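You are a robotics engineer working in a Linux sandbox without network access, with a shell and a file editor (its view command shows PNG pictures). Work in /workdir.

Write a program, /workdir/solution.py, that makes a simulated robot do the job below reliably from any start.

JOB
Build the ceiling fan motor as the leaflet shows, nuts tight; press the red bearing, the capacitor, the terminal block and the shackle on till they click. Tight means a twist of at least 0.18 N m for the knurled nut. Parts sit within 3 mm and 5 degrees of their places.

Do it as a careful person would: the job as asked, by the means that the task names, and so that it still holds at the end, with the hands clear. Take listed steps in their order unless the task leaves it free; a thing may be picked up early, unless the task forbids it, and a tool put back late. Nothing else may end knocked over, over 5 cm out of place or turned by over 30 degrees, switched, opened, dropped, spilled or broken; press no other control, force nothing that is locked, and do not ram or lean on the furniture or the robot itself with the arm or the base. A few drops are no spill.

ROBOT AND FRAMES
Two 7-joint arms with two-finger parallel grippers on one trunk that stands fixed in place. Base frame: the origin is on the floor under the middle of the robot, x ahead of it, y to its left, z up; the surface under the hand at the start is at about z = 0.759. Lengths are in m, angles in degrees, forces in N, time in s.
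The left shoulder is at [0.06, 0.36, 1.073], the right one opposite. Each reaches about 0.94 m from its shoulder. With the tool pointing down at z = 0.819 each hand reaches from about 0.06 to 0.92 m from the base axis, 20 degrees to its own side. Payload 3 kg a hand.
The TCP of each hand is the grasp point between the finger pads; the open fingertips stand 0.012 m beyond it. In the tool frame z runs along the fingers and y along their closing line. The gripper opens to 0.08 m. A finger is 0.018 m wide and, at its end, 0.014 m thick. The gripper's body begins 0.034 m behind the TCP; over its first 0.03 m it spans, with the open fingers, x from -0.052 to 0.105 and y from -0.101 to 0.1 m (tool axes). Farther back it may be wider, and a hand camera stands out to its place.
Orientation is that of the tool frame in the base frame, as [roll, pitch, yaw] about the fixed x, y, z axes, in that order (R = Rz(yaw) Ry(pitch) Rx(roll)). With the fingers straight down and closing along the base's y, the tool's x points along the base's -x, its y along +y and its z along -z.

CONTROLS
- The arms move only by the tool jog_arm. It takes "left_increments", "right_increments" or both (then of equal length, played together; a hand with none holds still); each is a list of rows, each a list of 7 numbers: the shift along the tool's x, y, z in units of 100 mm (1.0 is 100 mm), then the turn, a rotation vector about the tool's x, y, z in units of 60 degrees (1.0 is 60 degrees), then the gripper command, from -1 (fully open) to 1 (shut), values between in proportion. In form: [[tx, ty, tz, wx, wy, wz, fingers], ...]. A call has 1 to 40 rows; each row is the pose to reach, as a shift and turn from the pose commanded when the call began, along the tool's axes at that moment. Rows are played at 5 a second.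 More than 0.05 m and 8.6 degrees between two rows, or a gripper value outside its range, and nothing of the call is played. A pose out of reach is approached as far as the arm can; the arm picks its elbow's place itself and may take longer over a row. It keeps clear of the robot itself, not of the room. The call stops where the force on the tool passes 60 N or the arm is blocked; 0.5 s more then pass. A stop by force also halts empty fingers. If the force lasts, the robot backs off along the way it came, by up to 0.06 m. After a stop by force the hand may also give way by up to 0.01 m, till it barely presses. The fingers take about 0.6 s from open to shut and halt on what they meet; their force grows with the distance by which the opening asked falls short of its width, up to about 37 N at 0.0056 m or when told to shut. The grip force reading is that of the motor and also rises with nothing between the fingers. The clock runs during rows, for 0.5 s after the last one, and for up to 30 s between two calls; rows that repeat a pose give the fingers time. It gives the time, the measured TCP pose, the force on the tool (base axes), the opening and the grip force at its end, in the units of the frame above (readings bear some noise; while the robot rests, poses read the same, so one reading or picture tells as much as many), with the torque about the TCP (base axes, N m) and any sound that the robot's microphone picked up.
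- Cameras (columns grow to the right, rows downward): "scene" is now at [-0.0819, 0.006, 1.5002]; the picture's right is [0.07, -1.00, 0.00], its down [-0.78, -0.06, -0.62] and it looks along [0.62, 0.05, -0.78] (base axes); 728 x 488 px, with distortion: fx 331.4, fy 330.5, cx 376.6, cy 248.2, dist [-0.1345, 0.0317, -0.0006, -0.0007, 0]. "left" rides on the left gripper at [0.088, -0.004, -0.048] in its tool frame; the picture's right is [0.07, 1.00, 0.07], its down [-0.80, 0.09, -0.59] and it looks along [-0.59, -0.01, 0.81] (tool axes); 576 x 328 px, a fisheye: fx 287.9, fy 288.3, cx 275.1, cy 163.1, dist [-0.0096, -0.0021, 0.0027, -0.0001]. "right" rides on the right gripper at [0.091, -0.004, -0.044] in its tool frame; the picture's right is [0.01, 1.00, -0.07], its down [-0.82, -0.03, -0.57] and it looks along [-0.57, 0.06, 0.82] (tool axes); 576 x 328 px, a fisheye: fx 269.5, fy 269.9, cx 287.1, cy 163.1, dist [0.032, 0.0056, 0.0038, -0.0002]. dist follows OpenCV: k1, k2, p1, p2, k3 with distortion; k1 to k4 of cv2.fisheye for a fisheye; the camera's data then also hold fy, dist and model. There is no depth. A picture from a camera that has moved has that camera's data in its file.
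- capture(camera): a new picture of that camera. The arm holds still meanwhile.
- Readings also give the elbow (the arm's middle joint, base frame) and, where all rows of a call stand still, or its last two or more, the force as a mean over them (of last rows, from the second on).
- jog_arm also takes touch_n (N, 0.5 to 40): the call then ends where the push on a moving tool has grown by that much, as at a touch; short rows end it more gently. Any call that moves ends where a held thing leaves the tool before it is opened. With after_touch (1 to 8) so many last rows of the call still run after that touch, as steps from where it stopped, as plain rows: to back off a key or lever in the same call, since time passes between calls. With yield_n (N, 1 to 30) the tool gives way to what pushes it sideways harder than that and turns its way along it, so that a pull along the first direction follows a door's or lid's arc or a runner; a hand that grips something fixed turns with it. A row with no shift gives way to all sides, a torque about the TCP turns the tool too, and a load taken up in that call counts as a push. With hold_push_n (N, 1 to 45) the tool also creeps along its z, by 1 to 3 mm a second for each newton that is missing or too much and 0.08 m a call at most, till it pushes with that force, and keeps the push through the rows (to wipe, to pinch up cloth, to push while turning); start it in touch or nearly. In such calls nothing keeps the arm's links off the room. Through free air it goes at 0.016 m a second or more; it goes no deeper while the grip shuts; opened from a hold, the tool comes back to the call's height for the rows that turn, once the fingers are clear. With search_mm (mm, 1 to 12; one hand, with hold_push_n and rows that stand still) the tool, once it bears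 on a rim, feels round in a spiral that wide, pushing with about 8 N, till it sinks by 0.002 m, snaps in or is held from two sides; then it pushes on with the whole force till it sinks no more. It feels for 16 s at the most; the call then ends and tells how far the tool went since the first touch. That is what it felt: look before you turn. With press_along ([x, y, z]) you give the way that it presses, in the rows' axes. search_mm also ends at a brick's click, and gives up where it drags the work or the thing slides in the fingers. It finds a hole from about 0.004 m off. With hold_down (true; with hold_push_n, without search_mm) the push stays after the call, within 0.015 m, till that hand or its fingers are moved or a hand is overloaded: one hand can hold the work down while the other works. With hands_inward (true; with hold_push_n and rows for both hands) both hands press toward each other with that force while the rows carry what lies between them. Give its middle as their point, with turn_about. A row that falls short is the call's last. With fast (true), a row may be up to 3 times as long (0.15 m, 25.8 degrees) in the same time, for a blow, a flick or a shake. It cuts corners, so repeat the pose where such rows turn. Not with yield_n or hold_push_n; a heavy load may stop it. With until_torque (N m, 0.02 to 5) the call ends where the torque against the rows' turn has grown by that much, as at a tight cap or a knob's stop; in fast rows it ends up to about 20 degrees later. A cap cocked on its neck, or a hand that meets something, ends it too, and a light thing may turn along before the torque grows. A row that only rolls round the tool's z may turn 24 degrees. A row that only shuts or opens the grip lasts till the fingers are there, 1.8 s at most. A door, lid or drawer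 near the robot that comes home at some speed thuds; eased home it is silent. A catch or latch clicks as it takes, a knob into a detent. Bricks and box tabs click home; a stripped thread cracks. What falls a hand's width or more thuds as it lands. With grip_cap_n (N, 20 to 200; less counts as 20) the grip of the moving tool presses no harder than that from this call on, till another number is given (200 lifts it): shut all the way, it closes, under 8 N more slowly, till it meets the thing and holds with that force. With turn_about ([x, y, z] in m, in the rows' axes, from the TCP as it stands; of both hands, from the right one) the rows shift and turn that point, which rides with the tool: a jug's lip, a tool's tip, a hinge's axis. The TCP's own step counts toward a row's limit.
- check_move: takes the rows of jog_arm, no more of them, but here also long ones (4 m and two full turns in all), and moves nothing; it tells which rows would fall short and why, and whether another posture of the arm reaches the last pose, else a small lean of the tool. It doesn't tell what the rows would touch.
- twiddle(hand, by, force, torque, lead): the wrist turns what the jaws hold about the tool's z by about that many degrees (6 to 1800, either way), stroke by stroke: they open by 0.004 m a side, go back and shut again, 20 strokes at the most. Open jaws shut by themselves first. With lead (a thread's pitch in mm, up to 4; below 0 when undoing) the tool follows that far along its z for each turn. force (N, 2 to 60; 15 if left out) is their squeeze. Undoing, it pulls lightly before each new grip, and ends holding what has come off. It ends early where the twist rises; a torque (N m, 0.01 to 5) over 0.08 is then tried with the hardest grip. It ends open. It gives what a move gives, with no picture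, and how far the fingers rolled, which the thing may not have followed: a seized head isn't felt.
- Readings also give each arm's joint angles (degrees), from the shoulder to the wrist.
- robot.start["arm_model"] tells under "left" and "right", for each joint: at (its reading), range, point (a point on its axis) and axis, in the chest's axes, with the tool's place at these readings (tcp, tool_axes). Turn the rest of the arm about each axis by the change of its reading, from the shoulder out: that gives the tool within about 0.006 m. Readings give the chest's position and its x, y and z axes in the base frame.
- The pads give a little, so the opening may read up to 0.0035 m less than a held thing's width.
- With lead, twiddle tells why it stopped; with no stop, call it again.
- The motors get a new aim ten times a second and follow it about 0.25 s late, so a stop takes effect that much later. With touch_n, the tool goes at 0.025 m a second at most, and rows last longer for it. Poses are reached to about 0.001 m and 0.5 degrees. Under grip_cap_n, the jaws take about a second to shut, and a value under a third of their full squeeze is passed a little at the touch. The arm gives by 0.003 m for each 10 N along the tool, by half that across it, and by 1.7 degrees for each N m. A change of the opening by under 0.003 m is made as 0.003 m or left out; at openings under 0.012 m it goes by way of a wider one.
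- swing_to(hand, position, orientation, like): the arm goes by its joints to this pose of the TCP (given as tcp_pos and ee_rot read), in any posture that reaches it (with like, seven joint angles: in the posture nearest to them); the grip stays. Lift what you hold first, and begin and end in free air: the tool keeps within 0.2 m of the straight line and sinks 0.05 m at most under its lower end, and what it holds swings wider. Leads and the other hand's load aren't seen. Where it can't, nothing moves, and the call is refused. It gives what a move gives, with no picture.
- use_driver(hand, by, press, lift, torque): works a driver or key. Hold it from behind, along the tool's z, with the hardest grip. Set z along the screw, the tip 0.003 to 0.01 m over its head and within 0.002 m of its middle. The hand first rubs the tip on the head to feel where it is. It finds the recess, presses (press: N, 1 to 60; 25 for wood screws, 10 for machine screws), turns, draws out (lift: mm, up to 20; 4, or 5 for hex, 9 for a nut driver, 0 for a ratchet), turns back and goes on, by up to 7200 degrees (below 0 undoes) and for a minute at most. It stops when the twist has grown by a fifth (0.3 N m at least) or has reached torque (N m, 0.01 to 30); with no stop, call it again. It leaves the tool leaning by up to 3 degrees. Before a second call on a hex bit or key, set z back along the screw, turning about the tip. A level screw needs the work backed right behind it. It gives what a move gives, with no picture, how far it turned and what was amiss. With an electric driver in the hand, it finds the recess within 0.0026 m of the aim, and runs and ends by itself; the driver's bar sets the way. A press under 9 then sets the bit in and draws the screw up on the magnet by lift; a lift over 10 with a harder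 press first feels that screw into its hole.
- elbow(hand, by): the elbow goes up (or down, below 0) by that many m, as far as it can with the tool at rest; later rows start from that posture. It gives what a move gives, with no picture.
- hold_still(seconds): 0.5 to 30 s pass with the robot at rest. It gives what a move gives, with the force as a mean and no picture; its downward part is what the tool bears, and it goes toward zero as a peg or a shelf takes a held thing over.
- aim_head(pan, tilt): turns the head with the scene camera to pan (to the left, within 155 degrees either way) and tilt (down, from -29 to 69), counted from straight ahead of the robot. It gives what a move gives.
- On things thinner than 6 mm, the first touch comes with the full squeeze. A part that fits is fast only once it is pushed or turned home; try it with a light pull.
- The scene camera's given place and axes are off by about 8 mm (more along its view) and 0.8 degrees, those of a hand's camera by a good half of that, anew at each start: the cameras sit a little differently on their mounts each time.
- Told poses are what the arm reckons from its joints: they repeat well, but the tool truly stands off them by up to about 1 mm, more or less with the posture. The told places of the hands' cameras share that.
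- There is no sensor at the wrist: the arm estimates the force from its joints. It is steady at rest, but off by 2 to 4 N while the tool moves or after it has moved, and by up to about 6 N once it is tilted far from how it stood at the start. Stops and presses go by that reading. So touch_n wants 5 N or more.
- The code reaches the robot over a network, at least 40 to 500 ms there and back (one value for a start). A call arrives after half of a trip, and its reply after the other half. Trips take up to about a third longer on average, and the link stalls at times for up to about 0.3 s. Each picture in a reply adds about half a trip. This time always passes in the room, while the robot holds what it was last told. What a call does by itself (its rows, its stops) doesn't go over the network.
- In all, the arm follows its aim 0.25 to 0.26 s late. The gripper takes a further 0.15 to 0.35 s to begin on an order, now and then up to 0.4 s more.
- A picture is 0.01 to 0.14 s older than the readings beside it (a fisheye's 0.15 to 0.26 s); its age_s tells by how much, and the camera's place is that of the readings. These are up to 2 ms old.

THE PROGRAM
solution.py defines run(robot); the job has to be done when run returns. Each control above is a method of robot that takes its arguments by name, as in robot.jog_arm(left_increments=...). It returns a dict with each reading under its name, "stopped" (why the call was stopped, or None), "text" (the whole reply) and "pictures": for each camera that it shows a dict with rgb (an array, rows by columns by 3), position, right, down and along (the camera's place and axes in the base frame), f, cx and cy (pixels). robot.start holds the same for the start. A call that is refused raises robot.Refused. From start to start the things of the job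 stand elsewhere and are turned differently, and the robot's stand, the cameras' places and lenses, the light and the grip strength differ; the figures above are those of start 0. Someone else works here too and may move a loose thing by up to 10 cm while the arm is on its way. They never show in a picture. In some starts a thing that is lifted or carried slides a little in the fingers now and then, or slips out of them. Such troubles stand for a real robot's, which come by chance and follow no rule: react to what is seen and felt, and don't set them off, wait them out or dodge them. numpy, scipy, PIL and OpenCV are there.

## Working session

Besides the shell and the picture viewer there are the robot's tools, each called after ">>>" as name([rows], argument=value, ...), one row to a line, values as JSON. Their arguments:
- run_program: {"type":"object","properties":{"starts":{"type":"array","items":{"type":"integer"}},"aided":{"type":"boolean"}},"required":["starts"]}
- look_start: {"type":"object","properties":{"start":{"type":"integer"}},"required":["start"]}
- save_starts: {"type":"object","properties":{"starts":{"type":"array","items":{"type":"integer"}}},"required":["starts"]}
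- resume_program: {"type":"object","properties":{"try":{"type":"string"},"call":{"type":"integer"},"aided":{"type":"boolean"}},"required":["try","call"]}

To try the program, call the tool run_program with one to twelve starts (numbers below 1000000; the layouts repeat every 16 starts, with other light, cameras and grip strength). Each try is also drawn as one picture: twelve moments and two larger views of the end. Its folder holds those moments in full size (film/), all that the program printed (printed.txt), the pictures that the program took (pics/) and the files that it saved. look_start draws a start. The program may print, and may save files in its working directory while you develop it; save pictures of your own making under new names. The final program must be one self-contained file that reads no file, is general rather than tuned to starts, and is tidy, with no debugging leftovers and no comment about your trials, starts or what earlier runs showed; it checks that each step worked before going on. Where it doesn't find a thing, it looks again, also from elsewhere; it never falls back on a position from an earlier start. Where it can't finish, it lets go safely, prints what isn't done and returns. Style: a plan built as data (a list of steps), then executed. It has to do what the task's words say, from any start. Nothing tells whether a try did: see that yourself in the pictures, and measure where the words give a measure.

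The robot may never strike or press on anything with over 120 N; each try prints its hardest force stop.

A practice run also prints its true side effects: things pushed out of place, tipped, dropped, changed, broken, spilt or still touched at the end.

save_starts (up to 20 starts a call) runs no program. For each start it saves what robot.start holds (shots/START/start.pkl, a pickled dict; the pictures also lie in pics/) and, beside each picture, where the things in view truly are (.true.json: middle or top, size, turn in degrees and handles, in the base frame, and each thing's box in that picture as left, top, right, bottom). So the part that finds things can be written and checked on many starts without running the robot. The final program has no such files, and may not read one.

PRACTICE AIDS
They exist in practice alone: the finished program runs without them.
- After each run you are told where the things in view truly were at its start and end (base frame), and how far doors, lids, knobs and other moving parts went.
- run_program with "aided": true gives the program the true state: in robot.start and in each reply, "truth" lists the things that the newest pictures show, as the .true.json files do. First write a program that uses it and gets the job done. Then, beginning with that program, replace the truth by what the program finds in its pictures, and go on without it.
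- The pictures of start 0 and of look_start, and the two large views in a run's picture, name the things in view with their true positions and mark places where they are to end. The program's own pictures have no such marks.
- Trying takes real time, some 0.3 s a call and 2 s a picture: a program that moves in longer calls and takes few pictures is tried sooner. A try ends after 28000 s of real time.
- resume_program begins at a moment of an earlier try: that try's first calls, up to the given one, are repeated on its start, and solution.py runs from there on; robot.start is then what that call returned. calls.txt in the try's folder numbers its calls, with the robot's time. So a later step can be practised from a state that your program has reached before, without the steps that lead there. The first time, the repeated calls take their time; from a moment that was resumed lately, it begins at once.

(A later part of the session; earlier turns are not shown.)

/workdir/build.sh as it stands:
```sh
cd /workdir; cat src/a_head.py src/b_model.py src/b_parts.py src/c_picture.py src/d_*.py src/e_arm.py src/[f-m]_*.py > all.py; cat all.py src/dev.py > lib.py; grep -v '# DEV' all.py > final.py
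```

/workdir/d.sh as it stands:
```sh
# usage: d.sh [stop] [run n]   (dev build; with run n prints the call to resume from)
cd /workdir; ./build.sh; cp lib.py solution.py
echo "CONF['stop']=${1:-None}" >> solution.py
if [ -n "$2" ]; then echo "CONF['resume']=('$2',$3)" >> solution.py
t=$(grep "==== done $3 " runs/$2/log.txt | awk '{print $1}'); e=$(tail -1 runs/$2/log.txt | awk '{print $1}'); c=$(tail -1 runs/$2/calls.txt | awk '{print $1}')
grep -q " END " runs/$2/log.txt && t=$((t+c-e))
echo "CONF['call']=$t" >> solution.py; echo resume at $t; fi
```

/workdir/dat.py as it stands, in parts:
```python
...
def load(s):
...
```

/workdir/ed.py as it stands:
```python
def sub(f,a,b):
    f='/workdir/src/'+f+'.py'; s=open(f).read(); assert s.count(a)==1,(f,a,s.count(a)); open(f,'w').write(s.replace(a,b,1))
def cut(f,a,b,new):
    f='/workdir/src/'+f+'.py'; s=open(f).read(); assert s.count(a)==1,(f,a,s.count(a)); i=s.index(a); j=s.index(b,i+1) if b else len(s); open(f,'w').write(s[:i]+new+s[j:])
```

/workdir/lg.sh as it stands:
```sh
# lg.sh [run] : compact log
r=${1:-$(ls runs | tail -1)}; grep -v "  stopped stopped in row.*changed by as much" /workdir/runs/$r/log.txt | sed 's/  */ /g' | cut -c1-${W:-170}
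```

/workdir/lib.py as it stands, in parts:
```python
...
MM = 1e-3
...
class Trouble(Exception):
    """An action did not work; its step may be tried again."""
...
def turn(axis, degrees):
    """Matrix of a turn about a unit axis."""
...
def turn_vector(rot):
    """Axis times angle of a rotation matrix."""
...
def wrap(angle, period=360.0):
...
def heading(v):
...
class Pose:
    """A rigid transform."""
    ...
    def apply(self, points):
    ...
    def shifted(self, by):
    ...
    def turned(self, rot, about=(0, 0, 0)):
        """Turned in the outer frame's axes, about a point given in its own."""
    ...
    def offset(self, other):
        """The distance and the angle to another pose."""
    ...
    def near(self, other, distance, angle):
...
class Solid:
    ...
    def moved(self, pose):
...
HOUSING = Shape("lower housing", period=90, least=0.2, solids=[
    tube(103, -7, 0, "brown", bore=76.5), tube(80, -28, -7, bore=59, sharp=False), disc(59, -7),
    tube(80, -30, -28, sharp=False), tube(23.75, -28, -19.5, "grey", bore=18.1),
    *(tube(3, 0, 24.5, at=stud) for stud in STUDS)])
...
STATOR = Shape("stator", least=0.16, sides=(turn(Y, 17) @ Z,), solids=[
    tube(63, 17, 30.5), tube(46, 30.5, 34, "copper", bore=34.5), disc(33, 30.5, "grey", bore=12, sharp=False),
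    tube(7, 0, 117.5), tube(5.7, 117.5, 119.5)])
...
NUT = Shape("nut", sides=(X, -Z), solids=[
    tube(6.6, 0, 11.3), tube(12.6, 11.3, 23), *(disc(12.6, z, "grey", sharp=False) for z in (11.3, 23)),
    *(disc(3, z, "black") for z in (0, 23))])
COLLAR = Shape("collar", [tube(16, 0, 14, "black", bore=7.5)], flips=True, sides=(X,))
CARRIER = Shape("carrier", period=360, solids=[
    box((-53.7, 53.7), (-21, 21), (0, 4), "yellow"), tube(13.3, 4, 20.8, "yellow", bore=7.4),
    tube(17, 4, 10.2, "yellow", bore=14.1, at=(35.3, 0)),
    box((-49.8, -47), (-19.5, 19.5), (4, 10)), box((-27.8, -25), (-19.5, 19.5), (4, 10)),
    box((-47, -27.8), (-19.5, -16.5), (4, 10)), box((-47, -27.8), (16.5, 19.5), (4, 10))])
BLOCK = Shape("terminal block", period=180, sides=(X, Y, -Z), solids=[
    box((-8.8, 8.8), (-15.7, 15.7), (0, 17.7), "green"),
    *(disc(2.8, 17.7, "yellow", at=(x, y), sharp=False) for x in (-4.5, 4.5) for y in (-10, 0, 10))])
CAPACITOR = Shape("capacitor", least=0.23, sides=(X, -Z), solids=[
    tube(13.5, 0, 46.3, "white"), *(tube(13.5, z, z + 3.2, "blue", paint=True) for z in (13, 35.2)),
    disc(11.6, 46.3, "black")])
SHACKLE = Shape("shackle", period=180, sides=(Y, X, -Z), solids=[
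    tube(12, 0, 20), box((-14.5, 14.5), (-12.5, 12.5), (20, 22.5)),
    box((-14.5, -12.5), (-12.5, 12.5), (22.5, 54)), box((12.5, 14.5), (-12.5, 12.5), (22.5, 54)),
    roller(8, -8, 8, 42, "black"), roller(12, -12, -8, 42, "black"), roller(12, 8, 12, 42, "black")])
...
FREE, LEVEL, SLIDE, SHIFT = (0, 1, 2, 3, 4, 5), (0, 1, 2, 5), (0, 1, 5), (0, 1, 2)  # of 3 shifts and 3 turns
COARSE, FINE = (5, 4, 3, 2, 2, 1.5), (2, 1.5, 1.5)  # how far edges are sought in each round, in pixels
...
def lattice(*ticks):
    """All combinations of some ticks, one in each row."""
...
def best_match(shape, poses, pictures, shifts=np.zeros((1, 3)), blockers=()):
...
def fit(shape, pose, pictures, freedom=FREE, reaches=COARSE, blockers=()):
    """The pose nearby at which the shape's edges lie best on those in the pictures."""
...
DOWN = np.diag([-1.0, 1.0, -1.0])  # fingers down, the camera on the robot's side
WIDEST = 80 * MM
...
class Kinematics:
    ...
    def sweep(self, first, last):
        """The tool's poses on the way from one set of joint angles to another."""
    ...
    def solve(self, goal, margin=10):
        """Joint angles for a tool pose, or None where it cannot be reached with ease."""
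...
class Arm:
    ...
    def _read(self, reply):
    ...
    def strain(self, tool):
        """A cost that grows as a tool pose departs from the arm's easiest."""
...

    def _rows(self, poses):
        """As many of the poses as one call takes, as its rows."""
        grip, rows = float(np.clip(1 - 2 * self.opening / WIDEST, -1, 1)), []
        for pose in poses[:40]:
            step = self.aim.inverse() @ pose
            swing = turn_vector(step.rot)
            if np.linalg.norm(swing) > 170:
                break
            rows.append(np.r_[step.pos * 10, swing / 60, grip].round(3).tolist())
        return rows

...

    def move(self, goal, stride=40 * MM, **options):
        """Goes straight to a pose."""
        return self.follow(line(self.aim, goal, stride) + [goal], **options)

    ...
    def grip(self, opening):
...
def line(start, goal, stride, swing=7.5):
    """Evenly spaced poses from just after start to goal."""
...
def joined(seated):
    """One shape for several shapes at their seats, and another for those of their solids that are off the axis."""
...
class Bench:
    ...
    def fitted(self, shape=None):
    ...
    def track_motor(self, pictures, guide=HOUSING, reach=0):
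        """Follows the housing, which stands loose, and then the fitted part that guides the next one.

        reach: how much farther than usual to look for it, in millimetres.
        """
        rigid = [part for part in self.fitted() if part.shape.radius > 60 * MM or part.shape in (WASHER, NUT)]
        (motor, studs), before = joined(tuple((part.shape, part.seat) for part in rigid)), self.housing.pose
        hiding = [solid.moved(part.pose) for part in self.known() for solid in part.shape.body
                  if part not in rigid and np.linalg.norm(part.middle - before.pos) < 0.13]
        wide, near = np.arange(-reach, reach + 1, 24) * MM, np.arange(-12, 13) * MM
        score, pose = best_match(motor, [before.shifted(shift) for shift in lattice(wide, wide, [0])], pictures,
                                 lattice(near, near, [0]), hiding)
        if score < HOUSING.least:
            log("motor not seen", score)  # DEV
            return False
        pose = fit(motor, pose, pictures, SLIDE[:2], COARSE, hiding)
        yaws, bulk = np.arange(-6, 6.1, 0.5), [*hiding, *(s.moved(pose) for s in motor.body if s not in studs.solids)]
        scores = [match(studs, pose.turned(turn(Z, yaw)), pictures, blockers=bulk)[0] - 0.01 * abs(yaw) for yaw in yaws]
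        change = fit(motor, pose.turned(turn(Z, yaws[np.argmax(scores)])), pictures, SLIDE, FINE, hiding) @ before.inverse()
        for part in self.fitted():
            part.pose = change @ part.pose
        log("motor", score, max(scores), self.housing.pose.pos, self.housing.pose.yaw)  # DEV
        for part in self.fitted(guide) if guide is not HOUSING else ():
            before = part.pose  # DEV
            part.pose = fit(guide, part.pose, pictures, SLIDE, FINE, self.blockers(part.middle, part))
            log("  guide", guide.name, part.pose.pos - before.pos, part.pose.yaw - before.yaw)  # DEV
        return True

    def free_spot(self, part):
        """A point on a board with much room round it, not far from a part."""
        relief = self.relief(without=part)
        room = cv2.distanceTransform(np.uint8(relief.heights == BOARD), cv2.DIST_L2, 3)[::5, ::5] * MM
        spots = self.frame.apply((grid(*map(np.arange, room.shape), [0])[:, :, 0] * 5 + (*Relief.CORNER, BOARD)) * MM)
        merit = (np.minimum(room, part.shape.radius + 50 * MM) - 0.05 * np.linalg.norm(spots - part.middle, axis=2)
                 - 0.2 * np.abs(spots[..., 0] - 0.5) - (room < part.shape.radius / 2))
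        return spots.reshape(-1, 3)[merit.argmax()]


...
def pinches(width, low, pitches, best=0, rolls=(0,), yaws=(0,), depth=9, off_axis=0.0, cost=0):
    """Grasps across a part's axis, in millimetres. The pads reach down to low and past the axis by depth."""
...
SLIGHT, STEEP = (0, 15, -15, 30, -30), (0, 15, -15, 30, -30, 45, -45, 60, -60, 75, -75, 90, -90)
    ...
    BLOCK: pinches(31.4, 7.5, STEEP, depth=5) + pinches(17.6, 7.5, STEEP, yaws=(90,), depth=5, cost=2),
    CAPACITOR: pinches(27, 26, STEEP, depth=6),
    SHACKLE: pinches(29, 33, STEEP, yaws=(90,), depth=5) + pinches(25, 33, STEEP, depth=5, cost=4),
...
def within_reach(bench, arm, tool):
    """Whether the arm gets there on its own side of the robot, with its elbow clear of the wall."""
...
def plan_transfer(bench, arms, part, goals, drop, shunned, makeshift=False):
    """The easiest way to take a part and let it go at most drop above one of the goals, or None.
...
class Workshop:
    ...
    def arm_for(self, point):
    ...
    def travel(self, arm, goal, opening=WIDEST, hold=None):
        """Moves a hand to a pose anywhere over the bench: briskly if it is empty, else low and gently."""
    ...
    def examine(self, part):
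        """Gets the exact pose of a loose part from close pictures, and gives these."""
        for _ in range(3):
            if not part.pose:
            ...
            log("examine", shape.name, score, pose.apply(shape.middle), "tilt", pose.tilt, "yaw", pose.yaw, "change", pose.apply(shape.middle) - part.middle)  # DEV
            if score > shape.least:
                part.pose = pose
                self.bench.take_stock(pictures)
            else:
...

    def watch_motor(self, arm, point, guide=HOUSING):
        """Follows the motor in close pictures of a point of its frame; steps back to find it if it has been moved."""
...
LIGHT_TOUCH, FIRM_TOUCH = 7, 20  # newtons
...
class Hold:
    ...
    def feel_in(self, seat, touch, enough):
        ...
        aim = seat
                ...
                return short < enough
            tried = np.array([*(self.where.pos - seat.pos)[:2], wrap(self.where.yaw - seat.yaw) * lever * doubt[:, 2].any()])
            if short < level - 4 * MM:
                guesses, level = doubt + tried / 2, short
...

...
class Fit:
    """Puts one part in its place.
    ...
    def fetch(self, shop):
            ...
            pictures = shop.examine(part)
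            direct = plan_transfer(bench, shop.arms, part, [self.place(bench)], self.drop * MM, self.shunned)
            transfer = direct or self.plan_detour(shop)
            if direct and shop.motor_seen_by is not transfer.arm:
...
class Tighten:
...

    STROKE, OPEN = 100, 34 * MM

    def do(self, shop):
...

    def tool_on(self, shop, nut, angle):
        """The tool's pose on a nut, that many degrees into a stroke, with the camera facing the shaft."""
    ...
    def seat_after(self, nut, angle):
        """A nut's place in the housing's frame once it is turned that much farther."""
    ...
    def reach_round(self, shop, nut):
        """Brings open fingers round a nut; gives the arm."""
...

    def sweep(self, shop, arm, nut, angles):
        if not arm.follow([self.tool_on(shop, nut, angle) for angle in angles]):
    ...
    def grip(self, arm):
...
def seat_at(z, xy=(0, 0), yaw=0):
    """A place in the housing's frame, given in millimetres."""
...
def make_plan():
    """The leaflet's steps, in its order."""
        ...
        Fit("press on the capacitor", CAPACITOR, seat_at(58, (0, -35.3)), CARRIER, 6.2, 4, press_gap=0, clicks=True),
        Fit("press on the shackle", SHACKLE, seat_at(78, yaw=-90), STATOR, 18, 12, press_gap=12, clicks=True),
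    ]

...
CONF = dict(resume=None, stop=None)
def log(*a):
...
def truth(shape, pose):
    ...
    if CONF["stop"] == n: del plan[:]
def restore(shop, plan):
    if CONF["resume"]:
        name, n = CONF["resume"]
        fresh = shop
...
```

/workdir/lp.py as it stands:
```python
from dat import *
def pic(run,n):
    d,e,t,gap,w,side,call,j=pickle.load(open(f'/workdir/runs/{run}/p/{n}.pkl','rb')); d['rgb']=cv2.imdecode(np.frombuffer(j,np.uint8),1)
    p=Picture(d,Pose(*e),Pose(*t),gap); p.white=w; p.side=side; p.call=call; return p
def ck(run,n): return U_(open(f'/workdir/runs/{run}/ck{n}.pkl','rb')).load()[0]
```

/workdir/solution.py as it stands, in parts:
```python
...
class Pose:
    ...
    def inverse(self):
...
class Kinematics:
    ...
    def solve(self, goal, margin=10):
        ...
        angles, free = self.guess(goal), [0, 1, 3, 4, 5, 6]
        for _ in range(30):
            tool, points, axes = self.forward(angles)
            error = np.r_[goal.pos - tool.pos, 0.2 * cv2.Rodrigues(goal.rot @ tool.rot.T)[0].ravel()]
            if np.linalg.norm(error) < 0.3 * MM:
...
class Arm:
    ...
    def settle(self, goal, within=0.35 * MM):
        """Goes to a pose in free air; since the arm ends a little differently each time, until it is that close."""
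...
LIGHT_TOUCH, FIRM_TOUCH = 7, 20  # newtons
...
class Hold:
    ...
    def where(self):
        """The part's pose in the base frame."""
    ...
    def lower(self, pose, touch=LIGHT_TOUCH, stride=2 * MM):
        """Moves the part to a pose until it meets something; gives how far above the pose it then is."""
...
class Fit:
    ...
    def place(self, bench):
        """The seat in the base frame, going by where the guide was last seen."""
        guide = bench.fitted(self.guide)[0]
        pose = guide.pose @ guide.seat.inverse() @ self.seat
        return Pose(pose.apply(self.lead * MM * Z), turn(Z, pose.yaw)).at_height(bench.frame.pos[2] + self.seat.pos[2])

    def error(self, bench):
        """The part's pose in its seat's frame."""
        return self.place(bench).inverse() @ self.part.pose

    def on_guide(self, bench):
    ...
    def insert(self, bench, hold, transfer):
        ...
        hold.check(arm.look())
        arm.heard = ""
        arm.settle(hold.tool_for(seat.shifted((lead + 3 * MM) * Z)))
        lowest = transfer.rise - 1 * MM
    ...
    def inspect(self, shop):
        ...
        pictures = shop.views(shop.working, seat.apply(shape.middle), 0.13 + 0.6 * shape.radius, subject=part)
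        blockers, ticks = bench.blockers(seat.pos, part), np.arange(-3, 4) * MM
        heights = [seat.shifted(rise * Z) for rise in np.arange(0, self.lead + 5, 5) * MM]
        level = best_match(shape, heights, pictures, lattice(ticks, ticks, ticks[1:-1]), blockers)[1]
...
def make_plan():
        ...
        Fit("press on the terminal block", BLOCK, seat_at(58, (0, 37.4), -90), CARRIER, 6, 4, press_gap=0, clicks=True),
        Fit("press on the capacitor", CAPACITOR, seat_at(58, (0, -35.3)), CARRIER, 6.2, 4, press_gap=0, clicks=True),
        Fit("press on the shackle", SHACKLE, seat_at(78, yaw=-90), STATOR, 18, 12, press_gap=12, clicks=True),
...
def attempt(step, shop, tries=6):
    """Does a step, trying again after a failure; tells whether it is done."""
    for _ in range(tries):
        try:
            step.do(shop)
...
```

```bash
cd /workdir && cat > e3.py <<'E'
from ed import *
sub('dev','''def restore(shop, plan):
''','''def restore(shop, plan):
    for k in CONF.get("skip", ()): plan[k - 1].do = lambda shop: None
''')
sub('f_bench','''        for part in self.fitted(guide) if guide is not HOUSING else ():
''','''        self.track_carrier(pictures)
        for part in self.fitted(guide) if guide not in (HOUSING, CARRIER) else ():
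''')
sub('f_bench','''    def free_spot(self, part):''','''    def track_carrier(self, pictures):
        """Follows the carrier, which swings and rocks on the shaft, with the parts on it."""
        riders = [part for part in self.fitted() if part.shape in (CARRIER, BLOCK, CAPACITOR)]
        if not riders:
            return
        loaded, hub = joined(tuple((part.shape, part.seat) for part in riders))[0], riders[0].seat.apply(CARRIER.middle)
        hiding = [solid.moved(part.pose) for part in self.fitted() if part not in riders for solid in part.shape.body]

        def swung(pose, yaws, leans):
            return [(pose @ Pose().turned(turn(Z, yaw) @ turn(X, lean), about=hub))
                    .shifted(COLLAR.radius * np.radians(abs(lean)) * Z) for yaw in yaws for lean in leans]

        ticks = np.arange(-2, 3) * MM
        pose = best_match(loaded, swung(self.housing.pose, range(-180, 180, 5), [0]), pictures, lattice([0], [0], ticks))[1]
        yaws = pose.yaw - self.housing.pose.yaw + np.arange(-5, 6)
        score, pose = best_match(loaded, swung(self.housing.pose, yaws, (-3, -1.5, 0, 1.5, 3)), pictures,
                                 lattice(ticks, ticks, ticks) / 2, hiding)
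        pose = fit(loaded, pose, pictures, SLIDE, FINE, hiding)
        for part in riders:
            part.pose = pose @ part.seat
        log("  carrier", score, pose.apply(hub) - self.housing.pose.apply(hub), "yaw", pose.yaw - self.housing.pose.yaw, "lean", pose.rot[2, 1] * 57.3, truth(CARRIER, riders[0].pose))  # DEV

    def free_spot(self, part):''')
E
python e3.py; ./build.sh; cat > t25.py <<'E'
from lp import *
import time
r='034_start0'
for c,ns in ((18,(111,112)),(18,(118,119)),(18,(120,121)),(19,(120,121)),(19,(126,)),(19,(131,)),(19,(136,)),(19,(141,)),(19,(146,)),(19,(151,))):
    b=ck(r,c).bench; P=[pic(r,n) for n in ns]; t=time.time(); b.track_carrier(P); car=b.fitted(CARRIER)[0].pose; print(ns,(car.apply([.0353,0,.0102])/MM).round(1),round(time.time()-t,1))
E
V=1 python t25.py
```

```text
   0    0 p0   carrier 0.62 (0.4 0.3 0.5) yaw 2.55 lean 0.00 
(111, 112) [473.4 -71.2 874.8] 0.6
   0    0 p0   carrier 0.47 (0.5 -0.3 1.3) yaw 3.15 lean -3.00 
(118, 119) [473.9 -71.8 877.5] 0.6
   0    0 p0   carrier 0.46 (0.6 -0.6 0.8) yaw 3.39 lean -3.00 
(120, 121) [474.1 -72.  877. ] 0.6
   0    0 p0   carrier 0.50 (0.3 0.4 0.9) yaw 2.97 lean -1.50 
(120, 121) [473.8 -71.2 876.1] 0.7
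   0    0 p0   carrier 0.13 (0.7 2.1 0.8) yaw 32.58 lean -3.00 
(126,) [491.9 -65.9 877. ] 0.3
   0    0 p0   carrier 0.42 (0.5 0.2 0.5) yaw 3.98 lean 0.00 
(131,) [474.6 -71.4 874.8] 0.3
   0    0 p0   carrier 0.34 (-0.4 -1.4 0.9) yaw 4.42 lean -1.50 
(136,) [474.1 -73.  876.1] 0.3
   0    0 p0   carrier 0.38 (0.6 0.0 1.0) yaw 2.02 lean 0.00 
(141,) [473.5 -71.5 875.3] 0.3
   0    0 p0   carrier 0.33 (0.5 0.6 1.3) yaw 4.33 lean -3.00 
(146,) [474.8 -70.9 877.5] 0.4
   0    0 p0   carrier 0.33 (-0.4 -0.2 0.8) yaw 12.10 lean -3.00 
(151,) [478.7 -71.6 877. ] 0.3
```

```bash
cd /workdir && cat > e3.py <<'E'
from ed import *
sub('m_plan','CARRIER, 6.2, 4, press_gap=0, clicks=True),','CARRIER, 6.2, 4, press_gap=0, clicks=True,\n            touch=FIRM_TOUCH),')
sub('m_plan','''    for _ in range(tries):
''','''    tries = CONF.get("tries", tries)  # DEV
    for _ in range(tries):
''')
sub('i_hold','''        for _ in range(30):
            short = self.lower(aim, touch)
''','''        for _ in range(20):
            short = self.lower(aim, touch)
            log("  at", self.where.pos - seat.pos)  # DEV
''')
sub('j_steps','''        return self.place(bench).inverse() @ self.part.pose
''','''        guide = bench.fitted(self.guide)[0]
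        seat = guide.pose @ guide.seat.inverse() @ self.seat if self.guide is CARRIER else self.place(bench)
        return seat.inverse() @ self.part.pose
''')
sub('j_steps','''        blockers, ticks = bench.blockers(seat.pos, part), np.arange(-3, 4) * MM
        heights = [seat.shifted''','''        bench.track_carrier(pictures)
        blockers, ticks = bench.blockers(seat.pos, part), np.arange(-3, 4) * MM
        heights = [self.place(bench).shifted''')
sub('j_steps','''        arm.heard = ""
        arm.settle(''','''        arm.heard, hold.shop.motor_seen_by = "", None
        arm.settle(''')
E
python e3.py; ./d.sh None 027_start0 7; echo "CONF['skip']=range(8,17); CONF['tries']=1" >> solution.py
```

```text
resume at 461
```

>>> resume_program(try="027_start0", call=461, aided=true)

```text
start 0: the program ran to its end; ended at 1131 s after 205 calls; force stops 0; side effects: none; picture: runs/035_start0/film.png
truly, at the start (base frame, m): rotor ring middle [0.569, -0.259, 0.776], turned -96.0 degrees; rewound stator middle [0.555, -0.429, 0.828], turned -96.0 degrees; brass spacer middle [0.443, -0.31, 0.773], turned -96.0 degrees; blue sealed bearing middle [0.449, -0.255, 0.773], turned -96.0 degrees; upper motor cover middle [0.51, 0.423, 0.787], turned -36.0 degrees; red fibre washer middle [0.567, 0.161, 0.777], turned 171.0 degrees; red fibre washer middle [0.557, 0.118, 0.777], turned -160.0 degrees; red fibre washer middle [0.52, 0.168, 0.777], turned 171.0 degrees; red fibre washer middle [0.51, 0.12, 0.777], turned -15.0 degrees; black nylon collar middle [0.357, -0.503, 0.771], turned -64.0 degrees; capacitor carrier middle [0.377, -0.243, 0.786], turned -96.0 degrees; red sealed bearing middle [0.455, -0.195, 0.773], turned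 -96.0 degrees; knurled nut middle [0.409, 0.229, 0.779], turned 176.0 degrees; knurled nut middle [0.355, 0.126, 0.779], turned 67.0 degrees; knurled nut middle [0.367, 0.192, 0.779], turned -47.0 degrees; knurled nut middle [0.368, 0.151, 0.779], turned -144.0 degrees
truly, at the end (base frame, m): rewound stator middle [0.476, -0.036, 0.847], turned -101.0 degrees; upper motor cover middle [0.476, -0.036, 0.831], turned -96.0 degrees; red fibre washer middle [0.567, 0.161, 0.777], turned 171.0 degrees; red fibre washer middle [0.557, 0.119, 0.777], turned -160.0 degrees; red fibre washer middle [0.52, 0.168, 0.777], turned 171.0 degrees; red fibre washer middle [0.51, 0.12, 0.777], turned -15.0 degrees; capacitor carrier middle [0.476, -0.036, 0.875], turned -85.0 degrees; knurled nut middle [0.409, 0.229, 0.779], turned 176.0 degrees; knurled nut middle [0.355, 0.126, 0.779], turned 67.0 degrees; knurled nut middle [0.367, 0.192, 0.779], turned -47.0 degrees; knurled nut middle [0.368, 0.151, 0.779], turned -144.0 degrees; can capacitor middle [0.423, -0.361, 0.781], turned -41.0 degrees; terminal block middle [0.473, 0.002, 0.877], turned -85.0 degrees; hanging shackle middle [0.446, -0.47, 0.78], turned -156.0 degrees; wound stator middle [0.744, 0.308, 0.9], turned 126.0 degrees; motor parts board middle [0.486, -0.334, 0.773], turned -96.0 degrees
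press on the capacitor: the capacitor did not go in
Not done: press on the capacitor; press on the shackle
sounds 576:snap | notes ['490:SLID 0.59 (-0.8 0.0 1.7) -2.51 0.50', '602:SLID 0.48 (-5.3 0.4 5.3) 0.00 0.12'] | maxF 19 pics 32 cpu 14
```

```bash
cd /workdir; W=160 sh lg.sh | grep -vE "hover|looks|gripped" | tail -70
```

```text
 524 881 p16 in hand 0.67 (0.0 0.0 0.0) 0.00 0.59
 527 890 p16 lower 20 (0.3 -0.2 0.6) F (-2.4 -1.9 4.7) 
 527 890 p16 at (0.3 -0.2 0.6)
 537 904 p18 inspect 0.61 0.61 (0.7 0.2 0.2) tilt 0.82 yaw 0.55 TRUE d[-0.2, 0.1, -0.7] yaw -94.0 tilt 0 z [0.864, 0.885]
 537 904 p18 motor 0.50 0.20 (476.0 -36.3 810.1) -5.59
 537 904 p18 carrier 0.61 (0.3 -0.4 -0.6) yaw 2.69 lean 1.50 TRUE d[-0.4, -0.3, 0.1] yaw -94.0 tilt 0 z [0.864, 0.885]
 537 904 p18 guide stator (-0.0 -0.1 0.0) 0.00
 537 904 p18 ==== done 18 slide on the carrier q [[39, 4, -2, 131, 0, 45, 42], [11, 0, -17, 128, 0, 52, -6]]
 543 914 p20 examine terminal block 0.63 (458.8 -405.0 778.3) tilt 0.00 yaw 27.55 change (-0.7 -0.4 1.4)
 543 914 p20 plan terminal block right cost 17.50 pitch 45.00 open 42.40 yaws -332.45 -273.20 tilts 45.00 45.00 rise 0.00
 554 934 p23 in hand 0.53 (0.0 0.0 0.0) 0.00 0.46
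 562 947 p23 lower 7 (0.2 0.7 1.3) F (-1.4 0.9 3.5) 
 562 947 p23 at (0.2 0.7 1.3)
 572 962 p25 carrier 0.47 (-0.3 -0.7 1.3) yaw 2.53 lean -3.00 TRUE d[0.3, 0.0, -0.8] yaw -94.0 tilt 3 z [0.861, 0.889]
 572 962 p25 inspect 0.44 0.47 (-1.5 0.5 2.1) tilt 3.05 yaw 0.82 TRUE none
 572 962 p25 motor 0.52 0.16 (476.0 -36.4 810.1) -5.61
 572 962 p25 carrier 0.47 (-0.3 -0.7 1.3) yaw 2.56 lean -3.00 TRUE d[0.3, 0.0, -0.8] yaw -94.0 tilt 3 z [0.861, 0.889]
 576 972 p25 ~ ['heard: snap']
 576 972 p25 press 4.50 -0.07 heard: snap
 584 982 p27 carrier 0.46 (0.1 -0.3 1.8) yaw 1.36 lean -3.00 TRUE d[-0.1, 0.7, -1.3] yaw -94.0 tilt 3 z [0.861, 0.889]
 584 982 p27 inspect 0.40 0.41 (-1.7 -0.0 0.1) tilt 1.20 yaw 0.11 TRUE none
 584 982 p27 motor 0.42 0.18 (476.3 -36.1 810.1) -5.48
 584 982 p27 carrier 0.46 (-0.2 -0.6 1.8) yaw 1.23 lean -3.00 TRUE d[-0.1, 0.7, -1.3] yaw -94.0 tilt 3 z [0.861, 0.889]
 584 982 p27 ==== done 19 press on the terminal block q [[39, 11, 4, 124, -1, 44, -91], [11, 0, -17, 128, 0, 52, -6]]
 590 992 p29 examine capacitor 0.56 (422.5 -362.3 781.5) tilt 90.00 yaw -40.86 change (-0.9 2.9 -2.9)
 590 992 p29 plan capacitor right cost 10.94 pitch 45.00 open 44.00 yaws -313.88 -294.25 tilts 45.08 45.00 rise 0.00
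 602 1014 p32 SLID 0.48 (-5.3 0.4 5.3) 0.00 0.12
 611 1028 p32 lower 20 (0.2 -1.0 8.3) F (-1.5 0.3 6.7) 
 611 1028 p32 at (0.2 -1.0 8.3)
 613 1032 p32 lower 20 (0.8 -0.5 6.8) F (-2.8 -0.9 18.8) 
 613 1032 p32 at (0.9 -0.7 6.8)
 615 1036 p32 lower 20 (0.6 -0.8 6.6) F (-1.9 -1.5 17.6) 
 615 1036 p32 at (0.6 -1.0 6.6)
 617 1040 p32 lower 20 (0.7 -0.8 6.6) F (-2.9 -1.9 17.9) 
 617 1040 p32 at (0.7 -1.0 6.6)
 619 1043 p32 lower 20 (0.8 -0.8 6.7) F (-3.1 -1.7 18.6) 
 619 1043 p32 at (0.8 -1.1 6.7)
 621 1047 p32 lower 20 (0.8 -0.7 8.1) F (-0.5 2.4 3.7) 
 621 1047 p32 at (0.8 -0.9 8.1)
 623 1051 p32 lower 20 (0.4 -0.5 8.1) F (-1.3 0.7 5.5) 
 623 1051 p32 at (0.3 -0.7 8.1)
 625 1055 p32 lower 20 (0.6 -0.5 8.0) F (-1.6 1.3 4.8) 
 625 1055 p32 at (0.3 -0.7 8.0)
 627 1059 p32 lower 20 (0.7 -0.4 8.0) F (-1.7 -0.9 4.4) 
 627 1059 p32 at (0.3 -0.6 8.0)
 629 1063 p32 lower 20 (0.8 -0.5 7.9) F (-2.0 0.2 5.9) 
 629 1063 p32 at (0.4 -0.7 7.9)
 631 1066 p32 lower 20 (0.4 -0.1 6.9) F (-3.1 -0.7 17.4) 
 631 1066 p32 at (0.0 -0.3 6.9)
 633 1070 p32 lower 20 (0.5 -0.4 7.9) F (-2.3 1.4 5.6) 
 633 1070 p32 at (-0.1 -1.0 7.9)
 635 1074 p32 lower 20 (0.9 -0.5 8.5) F (-1.4 0.8 4.6) 
 635 1074 p32 at (-0.1 -1.0 8.5)
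 637 1078 p32 lower 20 (0.6 -0.4 8.3) F (-1.5 1.1 4.2) 
 637 1078 p32 at (-0.3 -0.8 8.3)
 639 1082 p32 lower 20 (0.0 -1.0 8.4) F (-0.8 0.4 3.5) 
 639 1082 p32 at (0.6 -0.7 8.4)
 641 1086 p32 lower 20 (0.3 0.5 8.6) F (-2.1 0.4 6.0) 
 641 1086 p32 at (1.0 0.8 8.6)
 643 1090 p32 lower 20 (0.5 -0.2 8.7) F (-1.6 0.0 5.5) 
 643 1090 p32 at (-0.1 -0.1 8.7)
 645 1094 p32 lower 20 (0.1 0.2 8.7) F (-1.5 0.5 4.4) 
 645 1094 p32 at (-0.9 -0.1 8.7)
 647 1097 p32 lower 20 (0.3 -0.6 8.7) F (-1.7 -0.2 4.6) 
 647 1097 p32 at (1.0 -0.4 8.7)
 649 1101 p32 lower 20 (-0.0 0.5 8.8) F (-2.1 -0.1 4.7) 
 649 1101 p32 at (0.2 1.0 8.8)
 654 1113 p32 lower 7 (0.5 0.9 -0.3) F (-0.4 0.1 1.3) 
 657 1117 p32 TROUBLE press on the capacitor the capacitor did not go in ['attempt', 'do', 'fetch', 'insert']
 666 1131 p32 END [('lower housing', [476.3, -36.1, 822.3])]
```

```bash
cd /workdir && cat > e3.py <<'E'
from ed import *
cut('e_arm','    def _rows(self, poses):','    def move(self, goal','''    def _rows(self, poses, openings):
        """As many of the poses as one call takes, as its rows."""
        rows = []
        for pose, opening in zip(poses[:40], openings):
            step = self.aim.inverse() @ pose
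            swing = turn_vector(step.rot)
            if np.linalg.norm(swing) > 170:
                break
            rows.append(np.r_[step.pos * 10, swing / 60, np.clip(1 - 2 * opening / WIDEST, -1, 1)].round(3).tolist())
        return rows

    def can_follow(self, poses):
        rows = self._rows(poses[::-1][::len(poses) // 20 + 1][::-1], itertools.repeat(self.opening))
        reply = self.robot.check_move(**{self.rows_name: rows})
        if "short" in reply["text"]: log("check_move", reply["text"])  # DEV
        return "short" not in reply["text"]

    def follow(self, poses, openings=None, **options):
        """Plays poses as rows, each with its opening if these are given; tells whether all were played."""
        openings = openings or [self.opening] * len(poses)
        while poses:
            rows = self._rows(poses, openings)
            self._read(self.robot.jog_arm(**{self.rows_name: rows}, **options))
            last, self.opening = np.array(rows[-1]), openings[len(rows) - 1]
            poses, openings = poses[len(rows):], openings[len(rows):]
            self.aim = self.aim @ Pose(last[:3] / 10, turn(last[3:6], 60))
            if self.stopped or not self.aim.near(self.pose, 22 * MM, 4):
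                self.aim = self.pose.shifted(-0.3 * MM * self.force[2] * Z * (self.force[2] > 5))
                return False
        return True

''')
cut('j_steps','''    STROKE, OPEN = 100, 34 * MM
''','    def tool_on(self','''    STROKE, OPEN = 118, 34 * MM

    def do(self, shop):
        nuts = shop.bench.fitted(NUT)
        for nut in nuts:
            if self.turned.setdefault(nut, 0) < 360 * self.run - 240:
                self.run_down(shop, self.reach_round(shop, nut), nut, 360 * self.run - 240)
                self.turn_tight(shop, shop.working, nut, test=True)  # DEV
        for nut in 2 * nuts:
            arm = self.reach_round(shop, nut)
            self.run_down(shop, arm, nut, 360 * self.run + 150)
            self.turn_tight(shop, arm, nut)

''')
cut('j_steps','    def sweep(self, shop, arm, nut, angles):',None,'''    def count_turn(self, shop, nut, angle):
        nut.seat = self.seat_after(nut, angle)
        nut.pose = shop.bench.housing.pose @ nut.seat
        self.turned[nut] += angle
        shop.motor_seen_by = None

    def way_back(self, shop, nut, start):
        return [start, *line(start, self.tool_on(shop, nut, 0), 10 * MM, swing=23.8)]

    def run_down(self, shop, arm, nut, goal):
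        """Makes quick strokes, a few in each call, until a nut has been turned that far."""
        while self.turned[nut] < goal:
            poses, openings = [], []
            while self.turned[nut] < goal and len(poses) < 28:
                back = self.way_back(shop, nut, poses[-1] if poses else arm.aim)
                forth = [self.tool_on(shop, nut, angle) for angle in np.linspace(0, self.STROKE, 6)]
                poses += back + forth
                openings += [self.OPEN] * len(back) + [0] * len(forth)
                self.count_turn(shop, nut, self.STROKE)
            if not arm.follow(poses, openings) or abs(arm.gap - 2 * NUT.radius) > 3.5 * MM:
                log("NOTE", "stroke", arm.stopped, arm.gap / MM)  # DEV
                arm.grip(self.OPEN)
                raise Trouble("the fingers lost a nut")
        log("run down", self.turned[nut], arm.torque[2], arm.force * MM, truth(NUT, nut.pose))  # DEV
        arm.grip(self.OPEN)

    def turn_tight(self, shop, arm, nut, test=False):
        """Makes slow strokes until a nut resists with the twist asked."""
        for _ in range(12):
            arm.follow(self.way_back(shop, nut, arm.aim) + [self.tool_on(shop, nut, angle) for angle in (0, 5, 10)])
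            arm.grip(0)
            start, holds = arm.pose, abs(arm.gap - 2 * NUT.radius) < 3.5 * MM
            stroke = [self.tool_on(shop, nut, angle) for angle in range(13, self.STROKE + 1, 3)]
            if test: stroke = stroke[:15]  # DEV
            resists = not arm.follow(stroke, until_torque=self.twist)
            log("  test" if test else "tight" if resists else "  loose", resists, self.turned[nut], start.offset(arm.pose)[1], arm.torque[2], arm.gap / MM, truth(NUT, nut.pose))  # DEV
            self.count_turn(shop, nut, start.offset(arm.pose)[1])
            arm.grip(self.OPEN)
            if test: return  # DEV
            if holds and resists:
                return
        raise Trouble("a nut does not get tight")


@dataclass
class Straighten:
    """Swings the loaded carrier, which turns freely on the shaft, back to its place by the capacitor's top."""
    name: str

    def do(self, shop):
        capacitor = shop.bench.fitted(CAPACITOR)[0]
        arm = shop.arm_for(shop.bench.housing.pose.apply(capacitor.seat.pos))
        for allowed in (1.2, 1.5, 2, 3):
            shop.watch_motor(arm, capacitor.seat.pos * Z)
            swing = (shop.bench.housing.pose.inverse() @ capacitor.pose @ capacitor.seat.inverse()).yaw
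            if abs(swing) < allowed:
                return
            self.swing_back(shop, arm, capacitor, swing)
        raise Trouble("the carrier does not stay straight")

    def swing_back(self, shop, arm, capacitor, swing):
        width, yaws = 2 * CAPACITOR.radius, np.linspace(swing, 0, 3 + int(abs(swing) / 3))
        grips = [capacitor.seat @ Pose(CAPACITOR.height * Z, turn(Z, yaw) @ DOWN) for yaw in (90, -90)]
        arcs = [[shop.bench.housing.pose @ Pose(rot=turn(Z, yaw)) @ grip for yaw in yaws] for grip in grips]
        arc = min(arcs, key=lambda arc: arm.strain(arc[0]) + arm.strain(arc[-1]))
        shop.travel(arm, arc[0].shifted(25 * MM * Z), width + 20 * MM)
        if not arm.move(arc[0], 4 * MM, touch_n=LIGHT_TOUCH):
            raise Trouble("the fingers do not get round the capacitor")
        arm.grip(width)
        arm.follow(arc)
        arm.settle(arc[-1], within=0.5 * MM)
        arm.grip(width + 20 * MM)


''')
sub('j_steps','''            direct = plan_transfer(bench, shop.arms, part, [self.place(bench)], self.drop * MM, self.shunned)
''','''            upright = part.pose.tilt < 20
            direct = upright and plan_transfer(bench, shop.arms, part, [self.place(bench)], self.drop * MM, self.shunned)
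''')
sub('g_grasp','    CAPACITOR: pinches(27, 26, STEEP, depth=6),','    CAPACITOR: pinches(27, 15, SLIGHT[:3], depth=9) + pinches(27, 26, STEEP, depth=6, cost=3),')
sub('i_hold','''            tried = np.array([*(self.where.pos - seat.pos)[:2], wrap(self.where.yaw - seat.yaw) * lever * doubt[:, 2].any()])
''','''            tried = np.array([*((self.where.pos + aim.pos) / 2 - seat.pos)[:2], wrap(aim.yaw - seat.yaw) * lever])
''')
sub('h_shop','''            if score > shape.least:
                part.pose = pose
''','''            if not shape.period:
                pose = pose @ Pose(rot=turn(Z, heading(self.bench.frame.rot[:, 0] @ pose.rot)))
            if score > shape.least:
                part.pose = pose
''')
sub('m_plan','''        Fit("press on the shackle", SHACKLE, seat_at(78, yaw=-90), STATOR, 18, 12, press_gap=12, clicks=True),
''','''        Straighten("set the carrier straight"),
        Fit("press on the shackle", SHACKLE, seat_at(78, yaw=-90), STATOR, 18, 12, press_gap=12, clicks=True),
        Straighten("see that the carrier is still straight"),
''')
sub('m_plan',''',
            touch=FIRM_TOUCH),
        Straighten''','''),
        Straighten''')
E
python e3.py; ./build.sh; grep -n "flips" src/*.py | cut -c1-170; cat t24.py | head -40
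```

```text
src/b_model.py:124:    flips: whether it is the same upside down.
src/b_model.py:131:    flips: bool = False
src/b_parts.py:9:    return Shape(f"{colour} bearing", [tube(17.5, 0, 10, bore=7.4), *seals], flips=True, sides=(X,), least=0.33)
src/b_parts.py:17:ROTOR = Shape("rotor ring", [tube(76, 0, 16, bore=64.5), disc(76, 16, "grey", bore=64.5, sharp=False)], flips=True)
src/b_parts.py:21:SPACER = Shape("brass spacer", [tube(11.5, 0, 11, "yellow", bore=7.5)], flips=True, sides=(X,))
src/b_parts.py:27:WASHER = Shape("washer", [tube(9, 0, 2, "red", bore=3.5)], flips=True, least=0.23)
src/b_parts.py:31:COLLAR = Shape("collar", [tube(16, 0, 14, "black", bore=7.5)], flips=True, sides=(X,))
src/d_wide.py:65:        span = shape.period if abs(up[2]) == 1 else 180 if shape.flips else 360
from lp import *
import time
for c,nss in ((9,((50,),(51,52),(57,))),(11,((58,59),(62,63),(66,))),(12,((67,68),(71,72),(75,),(76,77)))):
  for ns in nss:
   for y in (1,):
    b=ck('033_start0',c).bench
    for p in b.fitted(): p.pose=Pose((.478,-.036,.8101),turn(Z,-5.6+y))@p.seat
    t=time.time(); b.track_motor([pic('033_start0',n) for n in ns])
  print(time.time()-t)
```

```bash
cd /workdir && cat > t26.py <<'E'
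from lp import *
sh=ck('034_start0',15); Bs=pickle.load(open('data/B.pkl','rb')); T=make_plan()[15]
print(sh.arms[0].kinematics.limits[6], sh.arms[1].kinematics.limits[6])
for s in range(16):
    B=Pose(*Bs[s]); b=sh.bench; b.frame=B; b.housing.pose=B; out=[]
    for n in b.fitted(NUT):
        n.pose=B@n.seat; T.turned[n]=0; arm=sh.arm_for(n.middle)
        q=[arm.kinematics.solve(T.tool_on(sh,n,a),0) for a in (0,118)]
        out.append(arm.side[0]+str([None if x is None else int(x[6]) for x in q])+('' if within_reach(b,arm,T.tool_on(sh,n,0)) else '!'))
    print(s,(B.pos/MM).round(),round(B.yaw),*out)
E
python t26.py
```

```text
[-209.  119.] [-209.  119.]
0 [475. -37. 810.] -6 l[-46, -164] r[-160, -42] r[-60, 57] l[50, -67]
1 [590.  50. 811.] -2 l[-55, -173] r[-162, -44] r[-65, 52] l[39, -78]
2 [516.  19. 810.] 4 l[-44, -162] r[-166, -48] r[-69, 48] l[53, -64]
3 [462.   3. 803.] 3 l[-40, -158] r[-164, -46] r[-66, 51] l[58, -59]
4 [480.  62. 810.] -1 l[-51, -169] r[-156, -38] r[-57, 60] l[46, -71]
5 [560. -70. 801.] 0 l[-43, -161] r[-172, -54] r[-76, 41] l[53, -64]
6 [426.  18. 808.] 5 l[-38, -156] r[-163, -45] r[-64, 53] l[63, -54]
7 [450. -50. 802.] -2 l[-41, -159] r[-163, -45] r[-64, 53] l[57, -60]
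8 [436.  62. 804.] 0 l[-48, -166] r[-154, -36] r[-54, 63] l[50, -67]
9 [505. -10. 819.] -6 l[-50, -168] r[-159, -41] r[-60, 57] l[45, -72]
10 [415.  74. 819.] 6 l[-42, -160] r[-158, -40] r[-59, 58] l[58, -59]
11 [597.  15. 812.] -5 l[-56, -174] r[-161, -43] r[-64, 53] l[38, -79]
12 [428.  12. 818.] -1 l[-43, -161] r[-157, -39] r[-57, 60] l[55, -62]
13 [439.  19. 815.] 3 l[-41, -159] r[-161, -43] r[-62, 55] l[58, -59]
14 [500.  15. 816.] 6 l[-41, -159] r[-168, -50] r[-71, 46] l[57, -60]
15 [478.   8. 813.] 7 l[-38, -156] r[-168, -50] r[-71, 46] l[61, -56]
```

```bash
cd /workdir; ./d.sh; echo "CONF['skip']=range(8,17); CONF['tries']=3" >> solution.py
```

```text
(no output)
```

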